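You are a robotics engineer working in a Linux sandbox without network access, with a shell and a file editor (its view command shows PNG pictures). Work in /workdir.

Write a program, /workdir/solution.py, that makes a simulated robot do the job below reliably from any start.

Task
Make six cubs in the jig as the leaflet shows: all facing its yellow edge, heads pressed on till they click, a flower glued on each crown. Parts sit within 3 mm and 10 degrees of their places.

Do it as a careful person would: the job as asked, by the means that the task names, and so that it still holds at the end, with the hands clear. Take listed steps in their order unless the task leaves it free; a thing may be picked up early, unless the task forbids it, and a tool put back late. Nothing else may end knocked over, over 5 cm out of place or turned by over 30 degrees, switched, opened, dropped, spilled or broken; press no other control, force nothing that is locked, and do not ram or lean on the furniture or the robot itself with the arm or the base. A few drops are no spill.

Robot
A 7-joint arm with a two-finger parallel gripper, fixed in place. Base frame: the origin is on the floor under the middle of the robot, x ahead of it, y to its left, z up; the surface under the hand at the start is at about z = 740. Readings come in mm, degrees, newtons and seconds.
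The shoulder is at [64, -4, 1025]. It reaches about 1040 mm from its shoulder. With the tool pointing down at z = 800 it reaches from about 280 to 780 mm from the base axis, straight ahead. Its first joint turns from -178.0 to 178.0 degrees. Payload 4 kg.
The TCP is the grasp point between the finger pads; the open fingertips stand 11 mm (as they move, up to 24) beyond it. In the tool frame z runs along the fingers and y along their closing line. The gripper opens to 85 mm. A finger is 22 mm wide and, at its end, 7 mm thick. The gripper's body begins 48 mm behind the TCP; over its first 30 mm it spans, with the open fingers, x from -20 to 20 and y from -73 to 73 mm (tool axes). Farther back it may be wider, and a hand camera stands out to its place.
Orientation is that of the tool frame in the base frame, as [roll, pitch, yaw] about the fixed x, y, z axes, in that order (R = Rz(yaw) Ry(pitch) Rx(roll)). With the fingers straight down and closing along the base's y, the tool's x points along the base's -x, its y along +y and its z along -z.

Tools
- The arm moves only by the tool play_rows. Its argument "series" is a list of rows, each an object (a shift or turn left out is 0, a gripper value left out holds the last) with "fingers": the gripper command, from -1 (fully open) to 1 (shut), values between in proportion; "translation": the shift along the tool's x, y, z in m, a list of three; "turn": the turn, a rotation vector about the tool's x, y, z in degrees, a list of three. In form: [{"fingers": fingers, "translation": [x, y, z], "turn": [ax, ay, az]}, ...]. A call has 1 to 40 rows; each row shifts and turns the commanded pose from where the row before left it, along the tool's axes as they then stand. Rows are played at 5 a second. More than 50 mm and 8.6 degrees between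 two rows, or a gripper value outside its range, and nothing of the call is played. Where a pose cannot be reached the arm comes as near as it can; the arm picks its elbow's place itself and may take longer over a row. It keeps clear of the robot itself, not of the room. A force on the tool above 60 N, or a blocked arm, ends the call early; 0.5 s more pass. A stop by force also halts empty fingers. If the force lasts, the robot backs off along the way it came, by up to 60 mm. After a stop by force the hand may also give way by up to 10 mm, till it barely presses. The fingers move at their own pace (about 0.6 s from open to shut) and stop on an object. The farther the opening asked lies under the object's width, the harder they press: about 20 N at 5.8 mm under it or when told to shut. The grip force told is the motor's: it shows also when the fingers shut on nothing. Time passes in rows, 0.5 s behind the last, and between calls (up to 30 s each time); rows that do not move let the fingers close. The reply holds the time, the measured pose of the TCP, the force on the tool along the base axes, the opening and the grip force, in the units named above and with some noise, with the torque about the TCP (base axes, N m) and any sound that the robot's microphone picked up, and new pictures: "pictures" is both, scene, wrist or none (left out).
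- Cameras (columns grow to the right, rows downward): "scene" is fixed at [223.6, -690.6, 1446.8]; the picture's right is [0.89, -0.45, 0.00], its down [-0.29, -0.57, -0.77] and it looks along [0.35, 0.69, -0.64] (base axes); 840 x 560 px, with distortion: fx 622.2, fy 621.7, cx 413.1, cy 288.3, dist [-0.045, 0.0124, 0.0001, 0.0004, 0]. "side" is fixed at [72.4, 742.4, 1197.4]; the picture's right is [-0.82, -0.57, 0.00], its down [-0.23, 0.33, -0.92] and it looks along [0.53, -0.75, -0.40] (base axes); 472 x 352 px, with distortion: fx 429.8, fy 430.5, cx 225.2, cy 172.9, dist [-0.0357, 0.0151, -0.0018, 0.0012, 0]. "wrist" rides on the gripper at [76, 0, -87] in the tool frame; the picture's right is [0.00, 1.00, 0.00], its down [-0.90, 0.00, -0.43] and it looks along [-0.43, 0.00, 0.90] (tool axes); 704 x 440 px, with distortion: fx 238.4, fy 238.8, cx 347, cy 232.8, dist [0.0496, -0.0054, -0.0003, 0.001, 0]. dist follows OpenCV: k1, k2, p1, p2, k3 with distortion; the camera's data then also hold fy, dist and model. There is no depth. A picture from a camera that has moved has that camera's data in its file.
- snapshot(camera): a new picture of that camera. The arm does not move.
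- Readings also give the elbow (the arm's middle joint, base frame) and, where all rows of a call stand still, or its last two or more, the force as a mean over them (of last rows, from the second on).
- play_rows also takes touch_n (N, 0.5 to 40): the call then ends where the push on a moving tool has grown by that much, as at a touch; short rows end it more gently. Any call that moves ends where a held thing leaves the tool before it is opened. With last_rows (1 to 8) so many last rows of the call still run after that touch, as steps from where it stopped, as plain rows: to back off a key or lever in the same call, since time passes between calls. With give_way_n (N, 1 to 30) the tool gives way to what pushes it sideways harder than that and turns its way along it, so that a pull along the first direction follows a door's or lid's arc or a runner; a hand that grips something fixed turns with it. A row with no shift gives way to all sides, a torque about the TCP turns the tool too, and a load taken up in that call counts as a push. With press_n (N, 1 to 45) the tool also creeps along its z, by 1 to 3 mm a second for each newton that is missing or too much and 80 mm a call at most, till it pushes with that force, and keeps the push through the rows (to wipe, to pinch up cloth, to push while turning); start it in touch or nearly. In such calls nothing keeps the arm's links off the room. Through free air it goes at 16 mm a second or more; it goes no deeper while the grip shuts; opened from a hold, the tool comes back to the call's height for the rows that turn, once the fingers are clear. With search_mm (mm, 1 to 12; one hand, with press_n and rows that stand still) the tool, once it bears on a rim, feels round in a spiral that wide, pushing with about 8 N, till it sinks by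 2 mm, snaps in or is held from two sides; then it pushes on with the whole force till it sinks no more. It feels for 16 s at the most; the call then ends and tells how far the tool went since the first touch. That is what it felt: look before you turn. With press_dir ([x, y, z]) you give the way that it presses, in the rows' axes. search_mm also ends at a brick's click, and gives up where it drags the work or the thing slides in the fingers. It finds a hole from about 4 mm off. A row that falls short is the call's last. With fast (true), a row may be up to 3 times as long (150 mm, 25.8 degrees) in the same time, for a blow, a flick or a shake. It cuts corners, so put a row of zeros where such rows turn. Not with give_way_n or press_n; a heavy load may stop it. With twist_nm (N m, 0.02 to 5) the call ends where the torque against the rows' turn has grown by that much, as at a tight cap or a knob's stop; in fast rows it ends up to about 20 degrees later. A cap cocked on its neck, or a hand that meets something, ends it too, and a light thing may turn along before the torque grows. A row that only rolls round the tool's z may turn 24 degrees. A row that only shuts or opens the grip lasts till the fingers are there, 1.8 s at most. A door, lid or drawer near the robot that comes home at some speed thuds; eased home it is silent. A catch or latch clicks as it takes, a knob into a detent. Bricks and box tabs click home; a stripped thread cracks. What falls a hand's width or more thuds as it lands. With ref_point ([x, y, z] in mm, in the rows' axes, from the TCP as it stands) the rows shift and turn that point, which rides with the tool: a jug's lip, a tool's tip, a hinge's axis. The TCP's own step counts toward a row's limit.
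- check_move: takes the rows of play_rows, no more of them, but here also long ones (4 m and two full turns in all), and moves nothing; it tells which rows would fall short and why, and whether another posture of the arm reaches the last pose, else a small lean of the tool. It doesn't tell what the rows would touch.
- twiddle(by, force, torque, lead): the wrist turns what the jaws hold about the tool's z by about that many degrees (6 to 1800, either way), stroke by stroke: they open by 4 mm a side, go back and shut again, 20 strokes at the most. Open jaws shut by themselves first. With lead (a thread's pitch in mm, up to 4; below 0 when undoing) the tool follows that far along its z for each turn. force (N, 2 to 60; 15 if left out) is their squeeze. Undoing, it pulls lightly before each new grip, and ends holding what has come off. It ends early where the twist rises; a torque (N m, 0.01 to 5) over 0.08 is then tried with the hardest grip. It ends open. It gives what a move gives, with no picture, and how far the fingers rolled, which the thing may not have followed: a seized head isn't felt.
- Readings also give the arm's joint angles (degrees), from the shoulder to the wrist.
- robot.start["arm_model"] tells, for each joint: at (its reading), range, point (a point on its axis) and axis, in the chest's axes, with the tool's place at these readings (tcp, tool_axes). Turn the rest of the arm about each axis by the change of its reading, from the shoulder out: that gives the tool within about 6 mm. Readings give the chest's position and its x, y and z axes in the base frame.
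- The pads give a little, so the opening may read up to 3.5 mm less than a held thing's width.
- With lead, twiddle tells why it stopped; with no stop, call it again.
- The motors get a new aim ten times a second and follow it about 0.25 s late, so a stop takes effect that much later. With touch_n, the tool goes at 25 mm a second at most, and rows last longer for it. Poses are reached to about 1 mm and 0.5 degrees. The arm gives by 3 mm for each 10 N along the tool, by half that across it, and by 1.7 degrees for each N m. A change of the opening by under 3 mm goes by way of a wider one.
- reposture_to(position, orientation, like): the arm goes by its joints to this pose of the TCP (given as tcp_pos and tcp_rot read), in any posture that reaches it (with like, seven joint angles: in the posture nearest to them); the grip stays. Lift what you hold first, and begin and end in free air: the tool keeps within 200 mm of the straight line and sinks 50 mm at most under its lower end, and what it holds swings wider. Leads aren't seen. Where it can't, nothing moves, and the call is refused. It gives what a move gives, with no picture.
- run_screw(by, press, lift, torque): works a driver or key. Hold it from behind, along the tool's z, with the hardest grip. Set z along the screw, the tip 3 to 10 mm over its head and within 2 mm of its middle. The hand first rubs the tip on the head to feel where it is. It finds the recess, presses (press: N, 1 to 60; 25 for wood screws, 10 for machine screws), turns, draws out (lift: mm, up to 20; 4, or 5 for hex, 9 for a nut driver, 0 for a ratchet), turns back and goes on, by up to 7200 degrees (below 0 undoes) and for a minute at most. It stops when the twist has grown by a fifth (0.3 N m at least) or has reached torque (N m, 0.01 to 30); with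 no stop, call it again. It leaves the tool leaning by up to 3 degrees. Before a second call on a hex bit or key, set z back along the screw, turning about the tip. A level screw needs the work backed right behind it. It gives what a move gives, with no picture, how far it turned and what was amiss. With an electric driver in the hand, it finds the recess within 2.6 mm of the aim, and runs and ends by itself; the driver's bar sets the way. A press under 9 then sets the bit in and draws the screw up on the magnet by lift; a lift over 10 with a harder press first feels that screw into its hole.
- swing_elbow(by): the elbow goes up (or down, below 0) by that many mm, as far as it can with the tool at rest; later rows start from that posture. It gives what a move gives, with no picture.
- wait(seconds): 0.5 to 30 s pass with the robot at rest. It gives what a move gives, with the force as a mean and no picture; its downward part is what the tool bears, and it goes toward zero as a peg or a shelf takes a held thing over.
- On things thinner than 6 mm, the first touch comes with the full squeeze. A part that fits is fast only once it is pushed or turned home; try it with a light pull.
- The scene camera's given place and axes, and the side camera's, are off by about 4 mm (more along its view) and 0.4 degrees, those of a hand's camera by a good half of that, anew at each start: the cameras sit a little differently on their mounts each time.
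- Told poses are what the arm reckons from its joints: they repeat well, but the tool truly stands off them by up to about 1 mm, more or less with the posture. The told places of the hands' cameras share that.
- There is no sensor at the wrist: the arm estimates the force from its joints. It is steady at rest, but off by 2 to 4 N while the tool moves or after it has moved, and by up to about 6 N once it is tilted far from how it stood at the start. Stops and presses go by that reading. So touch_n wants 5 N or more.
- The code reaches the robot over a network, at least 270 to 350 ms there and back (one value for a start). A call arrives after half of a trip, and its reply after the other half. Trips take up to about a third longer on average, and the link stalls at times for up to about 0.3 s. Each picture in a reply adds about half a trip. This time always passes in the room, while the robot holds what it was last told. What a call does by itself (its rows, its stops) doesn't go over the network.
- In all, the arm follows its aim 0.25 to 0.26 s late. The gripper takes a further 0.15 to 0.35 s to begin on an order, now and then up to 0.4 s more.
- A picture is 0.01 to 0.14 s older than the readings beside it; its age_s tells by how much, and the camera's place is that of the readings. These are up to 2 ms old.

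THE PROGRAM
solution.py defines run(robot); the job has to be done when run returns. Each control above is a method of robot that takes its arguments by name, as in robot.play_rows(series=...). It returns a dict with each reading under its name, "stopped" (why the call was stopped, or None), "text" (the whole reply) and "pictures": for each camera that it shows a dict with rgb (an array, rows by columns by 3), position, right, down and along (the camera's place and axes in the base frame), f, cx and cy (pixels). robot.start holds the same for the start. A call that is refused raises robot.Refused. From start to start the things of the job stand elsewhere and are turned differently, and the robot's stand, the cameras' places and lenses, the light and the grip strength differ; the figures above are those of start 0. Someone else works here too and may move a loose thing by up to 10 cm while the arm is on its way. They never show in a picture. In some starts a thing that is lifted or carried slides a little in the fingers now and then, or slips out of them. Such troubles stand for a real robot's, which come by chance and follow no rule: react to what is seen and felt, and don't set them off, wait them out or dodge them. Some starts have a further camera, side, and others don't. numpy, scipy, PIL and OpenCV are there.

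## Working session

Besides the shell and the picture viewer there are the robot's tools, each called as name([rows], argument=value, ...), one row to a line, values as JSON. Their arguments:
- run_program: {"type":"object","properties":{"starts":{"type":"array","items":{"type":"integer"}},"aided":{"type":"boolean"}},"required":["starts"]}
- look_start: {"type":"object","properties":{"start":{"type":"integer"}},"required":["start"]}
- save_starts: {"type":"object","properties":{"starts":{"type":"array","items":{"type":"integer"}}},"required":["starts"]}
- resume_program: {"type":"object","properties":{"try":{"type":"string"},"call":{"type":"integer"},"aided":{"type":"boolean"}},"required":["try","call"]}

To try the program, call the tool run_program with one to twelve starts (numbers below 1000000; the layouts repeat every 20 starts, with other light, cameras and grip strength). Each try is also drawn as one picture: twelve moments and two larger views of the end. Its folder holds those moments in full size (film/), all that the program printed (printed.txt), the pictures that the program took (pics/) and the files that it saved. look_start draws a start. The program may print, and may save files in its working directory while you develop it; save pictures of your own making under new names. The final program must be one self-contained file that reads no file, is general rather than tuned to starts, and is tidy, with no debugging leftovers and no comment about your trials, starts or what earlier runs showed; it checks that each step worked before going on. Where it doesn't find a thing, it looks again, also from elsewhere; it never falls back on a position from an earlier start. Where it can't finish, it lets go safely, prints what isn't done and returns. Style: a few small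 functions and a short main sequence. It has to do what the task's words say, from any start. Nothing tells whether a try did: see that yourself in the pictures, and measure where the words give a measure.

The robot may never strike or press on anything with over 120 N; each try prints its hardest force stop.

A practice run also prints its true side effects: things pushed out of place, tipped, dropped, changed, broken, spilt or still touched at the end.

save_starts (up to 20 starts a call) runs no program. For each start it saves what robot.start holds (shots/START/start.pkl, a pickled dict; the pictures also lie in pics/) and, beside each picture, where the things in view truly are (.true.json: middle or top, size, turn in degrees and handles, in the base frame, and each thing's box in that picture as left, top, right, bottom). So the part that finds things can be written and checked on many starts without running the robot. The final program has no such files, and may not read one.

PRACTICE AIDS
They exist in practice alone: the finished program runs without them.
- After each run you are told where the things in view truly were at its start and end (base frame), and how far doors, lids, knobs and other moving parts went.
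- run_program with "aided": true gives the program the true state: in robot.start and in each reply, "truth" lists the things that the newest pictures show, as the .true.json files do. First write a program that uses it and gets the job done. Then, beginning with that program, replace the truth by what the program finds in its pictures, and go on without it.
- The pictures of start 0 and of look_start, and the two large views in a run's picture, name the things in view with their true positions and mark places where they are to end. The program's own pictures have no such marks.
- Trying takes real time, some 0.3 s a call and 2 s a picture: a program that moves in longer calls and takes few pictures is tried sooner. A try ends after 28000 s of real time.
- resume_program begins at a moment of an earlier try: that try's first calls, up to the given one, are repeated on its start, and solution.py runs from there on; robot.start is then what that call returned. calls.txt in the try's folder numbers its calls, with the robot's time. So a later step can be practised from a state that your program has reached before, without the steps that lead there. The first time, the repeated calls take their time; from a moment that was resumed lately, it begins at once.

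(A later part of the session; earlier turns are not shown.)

```bash
cd /workdir/dev; sed -n 1,560p sol.py
```

```text
"""Makes six cubs in the jig: the bodies, then the heads, then a glued flower on each crown.

Lengths are in mm and angles in degrees. A part's own frame has x toward its face and z up.
"""
from collections import namedtuple
from contextlib import suppress

import cv2
import numpy as np
from scipy import ndimage
from scipy.optimize import least_squares
from scipy.spatial import cKDTree
from scipy.spatial.transform import Rotation

TABLE = 740.0                       # nominal; a touch refines it
SHOULDER = np.array([60, 0, 1025])
UPPER_ARM, FOREARM, WRIST = 420.8, 314.3, 309.5     # the last from the wrist's middle to the TCP
CAMERA = np.array([76, 0, -87])
TRAVEL = 930                        # TCP height at which the hand clears the glue stand
HOVER = 55                          # the hand looks from this far back before it grips
BOARD, FRAMES = 14, 19.5            # over the table: the jig's board, the middle of its blue frames
POCKETS = np.array([[x, y, 0] for x in (31.1, -31.1) for y in (64, 0, -64)])
NECK, CROWN = 37, 14.4              # from the board up to a head's middle, from there up to its crown
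NOZZLE = np.array([0, 0, -78.4])    # from where the bottle is gripped
HOLD = 16                           # seconds; well over the 6 that the leaflet asks for
FRESH = 30                          # seconds for which a dab is wet enough to go for a flower
TILTS = np.arange(-45, 71)          # what the hand can take on close over the table
UP = np.array([0, 0, 1.0])


class Setback(Exception):
    """A step did not work out; it may be tried again."""


class OutOfReach(Setback):
    """The arm fell short of a pose."""


# ---------------------------------------------------------------- geometry

def wrap(angle, period=360):
    return (angle + period / 2) % period - period / 2


def ramp(value, low, high):
    return np.clip((value - low) / (high - low), 0, 1)


def about_z(yaw):
    return Rotation.from_rotvec(np.multiply.outer(yaw, UP), degrees=True)


def pointing(yaw, tilt=0):
    """The tool pointing down with its camera toward yaw, and its fingers swung that way by tilt."""
    return Rotation.from_euler("xyz", np.stack(np.broadcast_arrays(180, -tilt, yaw), axis=-1), degrees=True)


def bearing(place):
    return np.degrees(np.arctan2(place[1], place[0]))


def apart(a, b):
    return np.linalg.norm(np.subtract(a, b)[..., :2], axis=-1)


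def off_vertical(direction):
    return np.degrees(np.arccos(np.clip(direction[..., 2], -1, 1)))


def each_of(*choices):
    """All combinations of the choices, as one flat array for each."""
    return (values.ravel() for values in np.meshgrid(*choices))


def placed(points, places, turns):
    """The same points in each of many poses."""
    return points @ turns.as_matrix().transpose(0, 2, 1) + places[:, None]


def level_grid(centre, reach, step):
    """Points of a level patch round centre; rows run along x, columns along y."""
    x, y = np.meshgrid(*[np.arange(-r, r + step / 2, step) for r in np.broadcast_to(reach, 2)], indexing="ij")
    return np.dstack([x, y, 0 * x]) + centre


class Pose(namedtuple("Pose", "place turn")):
    def apply(self, points):
        return self.turn.apply(points) + self.place

    def __mul__(self, other):
        return Pose(self.apply(other.place), self.turn * other.turn)

    def inverse(self):
        return Pose(-self.turn.inv().apply(self.place), self.turn.inv())

    def nudged(self, by):
        return Pose(self.place + by[:3], Rotation.from_rotvec(by[3:], degrees=True) * self.turn)

    def raised(self, by):
        return Pose(self.place + by * UP, self.turn)

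    def backed(self, by):
        return Pose(self.apply(-by * UP), self.turn)

    @property
    def yaw(self):
        return bearing(self.turn.apply([1, 0, 0]))

    @property
    def lean(self):
        return off_vertical(self.turn.apply(UP))


# ---------------------------------------------------------------- shapes: lists of convex pieces with their colours

def lump(centre, radii, roundness=1.0):
    """Points on an ellipsoid; with less roundness it tends to an upright cylinder."""
    around, up = np.radians(np.mgrid[0:360:15, -84:85:14]).reshape(2, -1)
    ring, height = np.cos(up) ** roundness, np.sign(up) * abs(np.sin(up)) ** roundness
    return np.c_[ring * np.cos(around), ring * np.sin(around), height] * radii + centre


def pair(centre, radii):
    return [(lump(np.multiply(centre, [1, side, 1]), radii), "cream") for side in (1, -1)]


def box(centre, half):
    return np.mgrid[-1:2:2, -1:2:2, -1:2:2].reshape(3, -1).T * half + centre


def rings(*levels):
    """Points on a stack of level ellipses, each given by its height and two radii."""
    return np.vstack([lump([0, 0, z], [x, y, 0], 0) for z, x, y in levels])


# mark: its colour, the radius that this fills and the one that it stays within; sign: a colour that little else has;
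# rise: height of the part's middle; opening: of the fingers round it; tips: their height over its middle;
# width: what they then read.
Kind = namedtuple("Kind", "name mark sign symmetry rise opening tips width shape")
Part = namedtuple("Part", "kind pose view share")
BODY = Kind("body", ("cub", 6, 18), "shirt", 360, 15, 24, 7.5, 8.8, [
    (lump([0, 0, -6], [9.3, 12.3, 8.3], 0.7), "green"), (lump([0, 0, 1.7], [9.4, 11.6, 3.2], 0.6), "cream"),
    (lump([0, 0, 10.5], 4.5, 0.3), "cream"), (lump([-9.2, 0, -10.2], 2.8), "cream"),
    *pair([1.3, 12.6, -1], [3.9, 3.7, 5.6]), *pair([8.3, 7.1, -11.6], [4.7, 4.1, 3.4])])
HEAD = Kind("head", ("cub", 12, 24), None, 360, 14, 51, -8, 34.8, [
    (lump([0, 0, -0.7], [16.4, 19.9, 15.8], 0.9), "cream"), (lump([14.7, 0, -4.2], [3.6, 6.9, 4.6]), "cream"),
    *pair([0, 16.6, 9.1], [3, 3.6, 4.6])])
FLOWER = Kind("flower", ("purple", 4, 13), "purple", 72, 4, 30, -4, 19.5, [(lump([0, 0, -1], [5, 5, 2]), "purple")] + [
    (lump(about_z(yaw).apply([-5.7, 0, 0]), [4.3, 4.3, 2.6], 0.3), "purple") for yaw in range(0, 360, 72)])
SHIRT, HIPS = rings((-11.3, 8.8, 11.6), (-5, 9.5, 12.4), (1.5, 9, 11.4)), rings((-15, 7.6, 10.2), (-11.5, 8.7, 11.5))
TOPPLED = {"body": BODY._replace(opening=48, tips=-7, width=17, shape=[(SHIRT, "green"), (HIPS, "cream")] + BODY.shape[1:]),
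           "head": HEAD._replace(opening=56, tips=-10, width=28, shape=HEAD.shape + [(rings((-14, 5, 6.5)), "dark")]),
           "flower": FLOWER._replace(opening=32, width=6)}
BOTTLE = Kind("bottle", None, None, 360, 103, 60, -10, 36, [
    (rings((18, 7.9, 15.2), (14, 9.7, 16.7), (-8, 11.5, 19.2), (-25, 10.2, 18), (-37, 8.4, 12.8), (-47, 5.7, 6.7)), "grey"),
    (rings((-47, 6.5, 6.5), (-55, 6.5, 6.5)), "grey"), (rings((-56, 3.6, 3.6), (NOZZLE[2], 1, 1)), "grey"),
    (box([-10, 0, 4.5], [0, 10.5, 3]), "red"), (lump([-10, 0, -12], [0, 8.6, 6.4]), "red")])
STAND = [(box([0, 0, 6.2], [30.7, 41.5, 6.2]), "dark"), (box([-24, 0, 12.5], [5.6, 17, 0]), "white"),
         (box([0, 0, 71.5], [14.6, 22.9, 14.3]), "cream"), (box([0, 0, 40], [14.7, 23.8, 29]), "dark"),
         (rings((121, 7.9, 15.2), (117, 9.7, 16.7), (95, 11.5, 19.2), (86, 10, 18)), "grey")]


def surface(kind):
    return np.vstack([points for points, _ in kind.shape])


def fingertip(width):
    """How far the fingertips stand beyond the TCP."""
    return np.interp(width, [0, 35, 60, 85], [24, 23.5, 19, 11])


# ---------------------------------------------------------------- pictures

class View:
    """A wrist picture, free of distortion, with the place of its camera."""

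    def __init__(self, reply, tint, mount):
        picture = reply["pictures"]["wrist"]
        self.focal = np.array([picture["f"], picture["fy"]])
        self.middle = np.array([picture["cx"], picture["cy"]])
        lens = np.vstack([np.c_[np.diag(self.focal), self.middle], UP])
        self.rgb = cv2.undistort(picture["rgb"], lens, np.array(picture["dist"])).astype(np.float32)
        axes = np.column_stack([picture[name] for name in ("right", "down", "along")])
        self.told = Pose(np.array(picture["position"]), Rotation.from_matrix(axes))
        self.tint = tint
        self.set_mount(mount)
        self.clear = (self.past_the_gripper(reply) & self.rgb.any(axis=2)).astype(np.float32)
        self.brightness = np.median(self.rgb[..., 1][self.clear > 0])
        self.glare = ramp(self.brightness, 170, 235)        # overexposed, things swell and lose their relief

    def set_mount(self, mount):
        """Correct the told place by how the camera is shifted and turned on its mount."""
        self.origin = self.told.apply(mount[:3])
        self.axes = (self.told.turn * Rotation.from_rotvec(mount[3:], degrees=True)).as_matrix()

    def past_the_gripper(self, reply):
        tool = Rotation.from_euler("xyz", reply["tcp_rot"], degrees=True).as_matrix()
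        flat = (np.dstack(np.meshgrid(*map(np.arange, self.rgb.shape[1::-1]))) - self.middle) / self.focal
        rays = np.dstack([flat, np.ones(flat.shape[:2])]) @ (self.axes.T @ tool)
        eye = (self.origin - reply["tcp_pos"]) @ tool
        near, far = (eye + rays * (x - eye[0]) / np.minimum(rays[..., :1], -1e-3) for x in (12, -12))
        back, gap = fingertip(reply["width"]) + 1.5 - near[..., 2], reply["width"] / 2 - 1
        finger = (back > 0) & (abs(far[..., 1]) > gap) & (abs(near[..., 1]) < gap + 14 + 0.45 * back)
        return ~finger & (near[..., 2] > -40)

    def project(self, points):
        seen = (points - self.origin) @ self.axes
        return seen[..., :2] / np.maximum(seen[..., 2:], 1) * self.focal + self.middle

    def sample(self, image, grid):
        return pick(image, self.project(grid))

    def chroma(self):
        """Redness and blueness against green, less the camera's colour cast."""
        red, green, blue = np.log(cv2.GaussianBlur(self.rgb, (0, 0), 0.6) + 4).transpose(2, 0, 1)
        return red - green - self.tint[0], blue - green - self.tint[1]

    def colour(self, name):
        """How much each pixel has of a colour; 1 is plainly so. For "cub" it is how much the pixel stands out as fur or shirt."""
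        red, blue = self.chroma()
        _, green_burnt, blue_burnt = ramp(self.rgb, 235, 253).transpose(2, 0, 1)
        if name == "cub":
            pale = self.rgb[..., ::2].mean(axis=2) / np.median(self.rgb[self.clear > 0])
            share = 8 * np.log(np.maximum(pale, 0.95)) * (1 - self.colour("purple")) + 12 * self.colour("shirt")
        elif name == "shirt":
            share = ramp(red, -0.4, -0.55) * ramp(blue, -0.1, -0.2)
        elif name == "green":
            share = ramp(red - 0.06 * green_burnt, -0.07, -0.12) * ramp(blue, -0.03, -0.08) * ramp(red, -0.5, -0.4)
        elif name == "purple":
            share = ramp(blue * (1 + 1.5 * blue_burnt), 0.1, 0.4) * ramp(red, 0, 0.1)
        elif name == "blue":
            share = ramp(blue - red, 0, 0.6) * ramp(blue, 0, 0.15)
        elif name == "yellow":
            share = ramp(blue, -0.45, -0.6)
        else:
            share = ramp(self.rgb[..., 1] / self.brightness, 0.8, 0.65) * ramp(abs(red) + abs(blue), 0.3, 0.2)
        return (share * self.clear).astype(np.float32)


def pick(image, pixels):
    return cv2.remap(image, pixels.astype(np.float32), None, cv2.INTER_LINEAR)


def colour_cast(views):
    """The camera's colour cast, from the green of the table."""
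    grid = level_grid([600, 0, TABLE], (200, 400), 4)
    chroma = np.vstack([view.sample(np.dstack(view.chroma()), grid)[view.sample(view.clear, grid) == 1] for view in views])
    mat = abs(chroma - np.median(chroma, axis=0)).max(axis=1) < 0.08
    return np.median(chroma[mat], axis=0) + [0.215, 0.17]


def seen_anywhere(views, colour, grid):
    return np.max([view.sample(view.colour(colour), grid) for view in views], axis=0)


def seen_on_average(views, colour, grid):
    shares = sum(view.sample(view.colour(colour), grid) for view in views)
    return shares / (sum(view.sample(view.clear, grid) for view in views) + 0.01)


def peaks(grid, score, least, span):
    """The points of a grid at which a score is highest within a span of cells, the best first."""
    top = (score == ndimage.maximum_filter(score, span | 1)) & (score > least)
    return grid[top][np.argsort(-score[top])]


def patches(views, grid, colour, core, span):
    """Where on a 2 mm grid the views agree on a round patch, with an edge between two radii; the plainest first."""
    total = weight = 0
    ways, rim = about_z(np.arange(0, 360, 30)).apply([0.5, 0, 0])[:, :2], span // 2
    for view in views:
        share, clear = (cv2.blur(view.sample(image, grid), (3, 3)) for image in (view.colour(colour), view.clear))
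        clear, edge, seen = np.pad(clear[rim:-rim, rim:-rim], rim), 0, 0.01
        for way in ways:
            inner, outer = (np.round(way * radius).astype(int) for radius in (core, span))
            both = np.roll(clear, inner, (0, 1)) * np.roll(clear, outer, (0, 1))
            edge += both * ramp(np.roll(share, inner, (0, 1)) - np.roll(share, outer, (0, 1)), 0, 1)
            seen += both
        steep = (view.origin[2] - grid[..., 2]) / np.linalg.norm(grid - view.origin, axis=2)
        trust = ramp(seen / len(ways), 0.6, 0.9) * steep ** 3
        total += trust * edge / seen
        weight += trust
    return peaks(grid, ndimage.gaussian_filter(total / (weight + 0.03), 1), 0.5, span)


def outline(shape, pose, view):
    """The visible edge of a shape: points in the shape's own frame, and their outward normals in the picture."""
    flat = [view.project(pose.apply(points)).astype(np.float32) for points, _ in shape]
    hulls = [cv2.convexHull(pixels, returnPoints=False).ravel() for pixels in flat]
    depth = [np.linalg.norm(pose.apply(points.mean(axis=0)) - view.origin) for points, _ in shape]
    edge = []
    for i, (points, colour) in enumerate(shape):
        ring = np.r_[hulls[i], hulls[i][0]]
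        length = np.r_[0, np.cumsum(np.linalg.norm(np.diff(flat[i][ring], axis=0), axis=1))]
        marks = np.linspace(0, length[-1], int(np.clip(length[-1] / 1.5, 8, 200)), endpoint=False)
        rim = np.column_stack([np.interp(marks, length, column) for column in np.c_[points, flat[i]][ring].T])
        normals = (np.roll(rim[:, 3:], -1, axis=0) - np.roll(rim[:, 3:], 1, axis=0)) @ [[0, -1], [1, 0]]
        normals /= np.linalg.norm(normals, axis=1, keepdims=True) + 1e-9
        seen = np.ones(len(rim), bool)
        for j, (_, other) in enumerate(shape):
            if j != i and (other == colour or depth[j] < depth[i]):
                hull = flat[j][hulls[j]]
                seen &= [cv2.pointPolygonTest(hull, spot, False) < 0 for spot in rim[:, 3:] + normals]
        edge.append(np.c_[rim[:, :3], normals][seen])
    return np.hsplit(np.vstack(edge), [3])


def nearest_edges(view, pixels, normals, reach):
    """For each outline point: how far along its normal the colour changes most, and how plainly (0 to 1)."""
    steps = np.linspace(-reach, reach, 41)
    spots = pixels + np.multiply.outer(steps, normals)
    change = pick(view.rgb, spots - 0.8 * normals) - pick(view.rgb, spots + 0.8 * normals)
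    size = np.square(change @ [[1, 0, 0], [-1, -0.7, 0.3], [0, 0.7, 0]]).sum(axis=-1)
    profile = np.log1p(size / 40) * pick(view.clear, spots + 2 * normals)
    return steps[profile.argmax(axis=0)], ramp(profile.max(axis=0), 0.5, 1.8)


def fit(shape, views, start, doubt, reaches=(5, 3.5, 2.5, 2, 1.5), axes=np.eye(3)):
    """Move a shape till its outline lies on the pictures' edges; doubt is how far off it may be along and about the axes.

    Gives the pose, and the share of the outline that lies on an edge (its harmonic mean over the views)."""
    shift, prior = np.zeros(6), np.kron(np.eye(2), axes) / np.square(doubt) @ np.kron(np.eye(2), axes.T)
    for reach in reaches:
        pose, rows, in_sight = start.nudged(shift), [], []
        for view in views:
            points, normals = outline(shape, pose, view)
            pixels = view.project(pose.apply(points))
            moved = [view.project(start.nudged(shift + axis).apply(points)) - pixels for axis in np.eye(6) / 100]
            gaps, plain = nearest_edges(view, pixels, normals, reach)
            swell = view.glare * (0.8 if shape is FLOWER.shape else 0.25)
            rows.append(np.column_stack([*(moved * normals).sum(axis=2) * 100, gaps - swell, plain]))
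            in_sight.append(max(pick(view.clear, (pixels + 2 * normals)[None]).sum(), len(pixels) / 3))
        table, step = np.vstack(rows), np.zeros(6)
        slopes, gaps, plain = table[:, :6], table[:, 6], table[:, 7]
        for width in (reach, reach / 2, reach / 3):
            weights = plain / (1 + ((gaps - slopes @ step) / width) ** 2) ** 2
            step = np.linalg.solve(slopes.T * weights @ slopes + prior, slopes.T @ (weights * gaps) - prior @ shift)
        shift += step
    on_edges = np.add.reduceat(weights, np.cumsum([0] + [len(row) for row in rows[:-1]]))
    return start.nudged(shift), 1 / np.mean(in_sight / (on_edges + 0.01))


def best_fit(shape, views, starts, doubt, **options):
    return max((fit(shape, views, start, doubt, **options) for start in starts), key=lambda result: result[1])


def mottle(view, pose, height, radius):
    """How unevenly bright a disc across a part's axis is, in per cent."""
    disc = level_grid([0, 0, height], radius, 0.5)
    disc = disc[apart(disc, 0) <= radius]
    light = np.log(view.sample(cv2.GaussianBlur(view.rgb.mean(axis=2), (0, 0), 0.5), pose.apply(disc)[None])[0] + 4)
    return 100 * (1 + view.glare) * np.std(light - disc @ np.linalg.lstsq(disc, light, rcond=None)[0])


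def fit_upright(kind, place, view, step=24):
    starts = [Pose(place, about_z(yaw)) for yaw in range(0, kind.symmetry, step)]
    return best_fit(kind.shape, [view], starts, [5, 5, 0.3, 0.01, 0.01, 20], reaches=(8, 5, 3.5, 2.5, 2, 1.5))


def shows_sign(kind, place, views):
    return bool(kind.sign) and seen_anywhere(views, kind.sign, level_grid(place, 13, 1)).mean() > 0.02


def likeness(kind, place, views):
    """How much the views show of a part at a place, by its outline and its sign."""
    patch = level_grid(place, 13, 1)
    view = max(views, key=lambda view: view.sample(view.clear, patch).min() / np.linalg.norm(view.origin - place))
    return fit_upright(kind, place, view, 45)[1] + 0.3 * shows_sign(kind, place, views)


def standing(kind, place, view):
    """The part that stands upright at a place, or None. Turned over, a head shows its socket and a flower is plain."""
    pose, share = fit_upright(kind, place, view)
    if kind is HEAD:
        upright = share - mottle(view, pose, CROWN, 10) / 100 > 0.49
    else:
        upright = share > 0.44 and (kind is BODY or mottle(view, pose, 2, 5.5) > 2.8)
    return Part(kind, pose, view, share) if upright else None


def lying(kind, foot, views):
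    """The part that rests on a spot in whatever way, or None. Of poses that fit alike, the lowest is the likeliest."""
    rests = [(0, 0), (0, 180)] + [(side, lean) for side in range(0, 360, 90) for lean in (30, 75, 110, 140)]
    turns = [Rotation.from_euler("zyz", [*rest, yaw], degrees=True) for rest in rests for yaw in range(0, 360, 24)]
    starts = [Pose(foot - turn.apply(surface(kind))[:, 2].min() * UP, turn) for turn in turns]
    fits = (fit(TOPPLED[kind.name].shape, views, start, [4, 4, 3, 12, 12, 20], reaches=(9, 6, 4, 2.5, 1.5)) for start in starts)
    pose, share = max(fits, key=lambda result: result[1] - result[0].place[2] / 300)
    if kind is FLOWER:
        facing = [pose.turn.apply(UP) @ (view.origin - pose.place) / np.linalg.norm(view.origin - pose.place) for view in views[1:]]
        best = np.argmax(np.abs(facing))
        if (mottle(views[1 + best], pose, 2 * np.sign(facing[best]), 5) > 3.2) != (facing[best] > 0):
            pose = Pose(pose.place, pose.turn * pointing(0))
    if share + 0.1 * shows_sign(kind, pose.place, views) < 0.3:
        return None
    if pose.lean < 10:
        return Part(kind, Pose(pose.place, about_z(pose.yaw)), views[0], share)
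    return Part(TOPPLED[kind.name], pose, views[0], share)


def find_jig(views, table):
    """The middle of the six blue frames, turned so that x points to the yellow edge; None if they are not seen."""
    grid, patch = level_grid([600, 0, table + FRAMES], (350, 500), 2), level_grid([0, 0, 0], 110, 2)
    blue, best, jig = seen_anywhere(views, "blue", grid), 0.3, None
    for yaw in range(-88, 92, 4):
        spots = patch @ about_z(yaw).as_matrix()
        frames = abs(abs(spots[:, :, None] - POCKETS).max(axis=3).min(axis=2) - 15) < 4
        pattern = (frames / frames.sum() - ~frames / (~frames).sum()).astype(np.float32)
        _, score, _, (column, row) = cv2.minMaxLoc(cv2.matchTemplate(blue, pattern, cv2.TM_CCORR))
        if score > best:
            best, jig = score, Pose(grid[row + len(patch) // 2, column + len(patch) // 2], about_z(yaw))
    if jig is None:
        return None
    sides = [jig.apply(level_grid([x, 0, -5], (6, 80), 2).reshape(-1, 3))[None] for x in (60, -60)]
    front, back = (seen_anywhere(views, "yellow", side).mean() for side in sides)
    return Pose(jig.place, about_z(jig.yaw + 180 * (back > front)))


def calibrate(views, jig):
    """Fit the camera's mount and the jig's pose to the blue frames as seen from several sides."""
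    sights = []
    for view in views:
        blue = view.colour("blue")
        for pocket in POCKETS:
            spot = jig.apply(pocket)
            for _ in range(3):
                grid = level_grid(spot, 27, 0.5)
                share = view.sample(blue, grid) + 1e-6
                spot = np.tensordot(share, grid, 2) / share.sum()
            if view.sample(view.clear, grid).mean() > 0.97 and share.mean() > 0.08:
                sights.append((view, pocket, view.project(spot)))

    def moved(guess):
        return jig.nudged([*guess[6:8], 0, 0, 0, guess[8]])

    def misfit(guess):
        for each in views:
            each.set_mount(guess[:6])
        errors = [each.project(moved(guess).apply(frame)) - pixel for each, frame, pixel in sights]
        return np.r_[np.ravel(errors) / 0.4, guess[:6] / [2, 2, 4, 0.25, 0.25, 0.25]]

    result = least_squares(misfit, np.zeros(9), loss="soft_l1")
    if len(sights) < 12 or np.median(abs(result.fun)) > 3:
        raise Setback("the jig's frames are not seen plainly")
    return result.x[:6], moved(result.x)


# ---------------------------------------------------------------- the arm

class Arm:
    def __init__(self, robot):
        self.robot, self.reply = robot, robot.start
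        self.aim = self.pose        # the commanded pose, from which rows count

    @property
    def pose(self):
        return Pose(np.array(self.reply["tcp_pos"]), Rotation.from_euler("xyz", self.reply["tcp_rot"], degrees=True))

    @property
    def width(self):
        return self.reply["width"]

    def call(self, control, aim, **arguments):
        try:
            self.reply = control(**arguments)
        except self.robot.Refused as refusal:
            raise Setback(f"the arm refused a move: {refusal}") from None
        short = any(name.startswith("out of reach") for name in self.reply)
        self.aim = self.pose if short or self.reply["stopped"] else aim
        if self.reply["stopped"] and "touch_n" not in arguments:
            raise Setback(self.reply["stopped"])
        if short and np.linalg.norm(aim.place - self.pose.place) > 3:
            raise OutOfReach("a place is out of the arm's reach")

    def coordinates(self, pose):
        """Place and angles of a pose, with the yaw counted the way that the last joint can go."""
        roll, pitch, yaw = (pose.turn * pointing(0)).as_euler("xyz", degrees=True)
        twist = wrap(yaw - bearing(pose.place))
        if abs(twist) > 130:
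            twist = wrap(twist - self.reply["joint angles"][6]) + self.reply["joint angles"][6]
        return np.r_[pose.place, roll, pitch, bearing(pose.place) + twist]

    def path(self, goals, step):
        """Poses on straight lines through the goals, from the commanded pose on."""
        poses = [self.aim]
        for goal in goals:
            start, end = self.coordinates(poses[-1]), self.coordinates(goal)
            count = max(np.linalg.norm(end[:3] - start[:3]) / step, np.linalg.norm(end[3:] - start[3:]) / 8)
            poses += [Pose(point[:3], Rotation.from_euler("xyz", point[3:], degrees=True) * pointing(0))
                      for point in np.linspace(start, end, int(count) + 2)[1:]]
        return poses

    def move(self, *goals, width=None, step=45, rest=0, **options):
        """Go through the goals, then stand for so many rows."""
        poses = self.path(goals, step)
        poses += poses[-1:] * rest
        rows = [{"translation": (shift / 1000).tolist(), "turn": turn.as_rotvec(degrees=True).tolist()}
                for shift, turn in (before.inverse() * after for before, after in zip(poses, poses[1:]))]
        if width is not None:
            rows[0]["fingers"] = 1 - width / 42.5
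        while len(rows) > 40:
            self.call(self.robot.play_rows, poses[30], series=rows[:30])
            rows, poses = rows[30:], poses[30:]
        self.call(self.robot.play_rows, poses[-1], series=rows, **options)

    def travel(self, goal, height=TRAVEL, **options):
        """Go to a pose by way of a height that clears what is on the table, with a detour if the straight way is hard to reach."""
        if apart(self.aim.place, goal.place) < 25 and (self.aim.turn.inv() * goal.turn).magnitude() < 0.3:
            return self.move(goal, **options)
        way = [aloft(self.aim, height), aloft(goal, height), goal]
        if max(stretch(*pose) for pose in self.path(way, 45)) > max(stretch(*pose) for pose in [self.aim, *way]) + 12:
            way.insert(1, inboard((self.aim.place + goal.place) / 2))
        self.move(*way, **options)

    def feel(self, goal, force=6, step=10):
        """Go toward a pose till the tool touches something; gives how far above it the tool ended."""
        self.move(goal, step=step, touch_n=force)
        return self.pose.place[2] - goal.place[2]

    def close_in(self, goal, before):
        """Go to a pose just before a goal; gives the goal, moved against the amount by which the arm strays sideways."""
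        self.move(before)
        return Pose(goal.place + (before.place - self.pose.place) * [1, 1, 0], goal.turn)

    def press(self, goal, force):
        """From a touch, bear down at a pose with about that force; the aim is drawn in, since the loaded arm slides outward."""
        goal = Pose(goal.place - about_z(bearing(goal.place)).apply([force / 9, 0, 0]), goal.turn)
        for _ in range(3):
            missing = force - self.reply["wrist_force"][2]
            if missing > 1.5:
                self.move(goal.raised(self.aim.place[2] - goal.place[2] - missing / 1.8))

    def grip(self, width):
        self.call(self.robot.play_rows, self.aim, series=[{"fingers": 1 - width / 42.5}])

    def wait(self, seconds):
        self.call(self.robot.wait, self.aim, seconds=seconds)

    def reposture(self, pose, elbow=0):
        """Go to a pose by the joints, with the elbow swung sideways by that angle."""
        base = bearing(pose.place) + elbow / 3
        twist = wrap(pose.yaw - base) if not elbow else -158 * np.sign(elbow)
        self.call(self.robot.reposture_to, pose, position=pose.place.tolist(),
                  orientation=pose.turn.as_euler("xyz", degrees=True).tolist(),
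                  like=[float(angle) for angle in (base, 35, elbow, 70, -elbow, 70, twist)])

    def straighten(self, anyway=False):
        """Get back to the plain posture if the elbow has sunk, or the wrist is flipped or near its stop."""
        _, _, elbow, _, roll, bend, twist = self.reply["joint angles"]
        if anyway or abs(elbow) > 65 or abs(roll) > 100 or bend < 0 or abs(twist) > 140:
            with suppress(OutOfReach):
                self.travel(Pose(inboard(self.aim.place).place, self.aim.turn))
            self.reposture(inboard(self.aim.place))


def aloft(pose, height=TRAVEL):
    return pose.raised(max(height - pose.place[2], 0))


def inboard(place):
    """A tool pose high up in free air, on the way to a place."""
```

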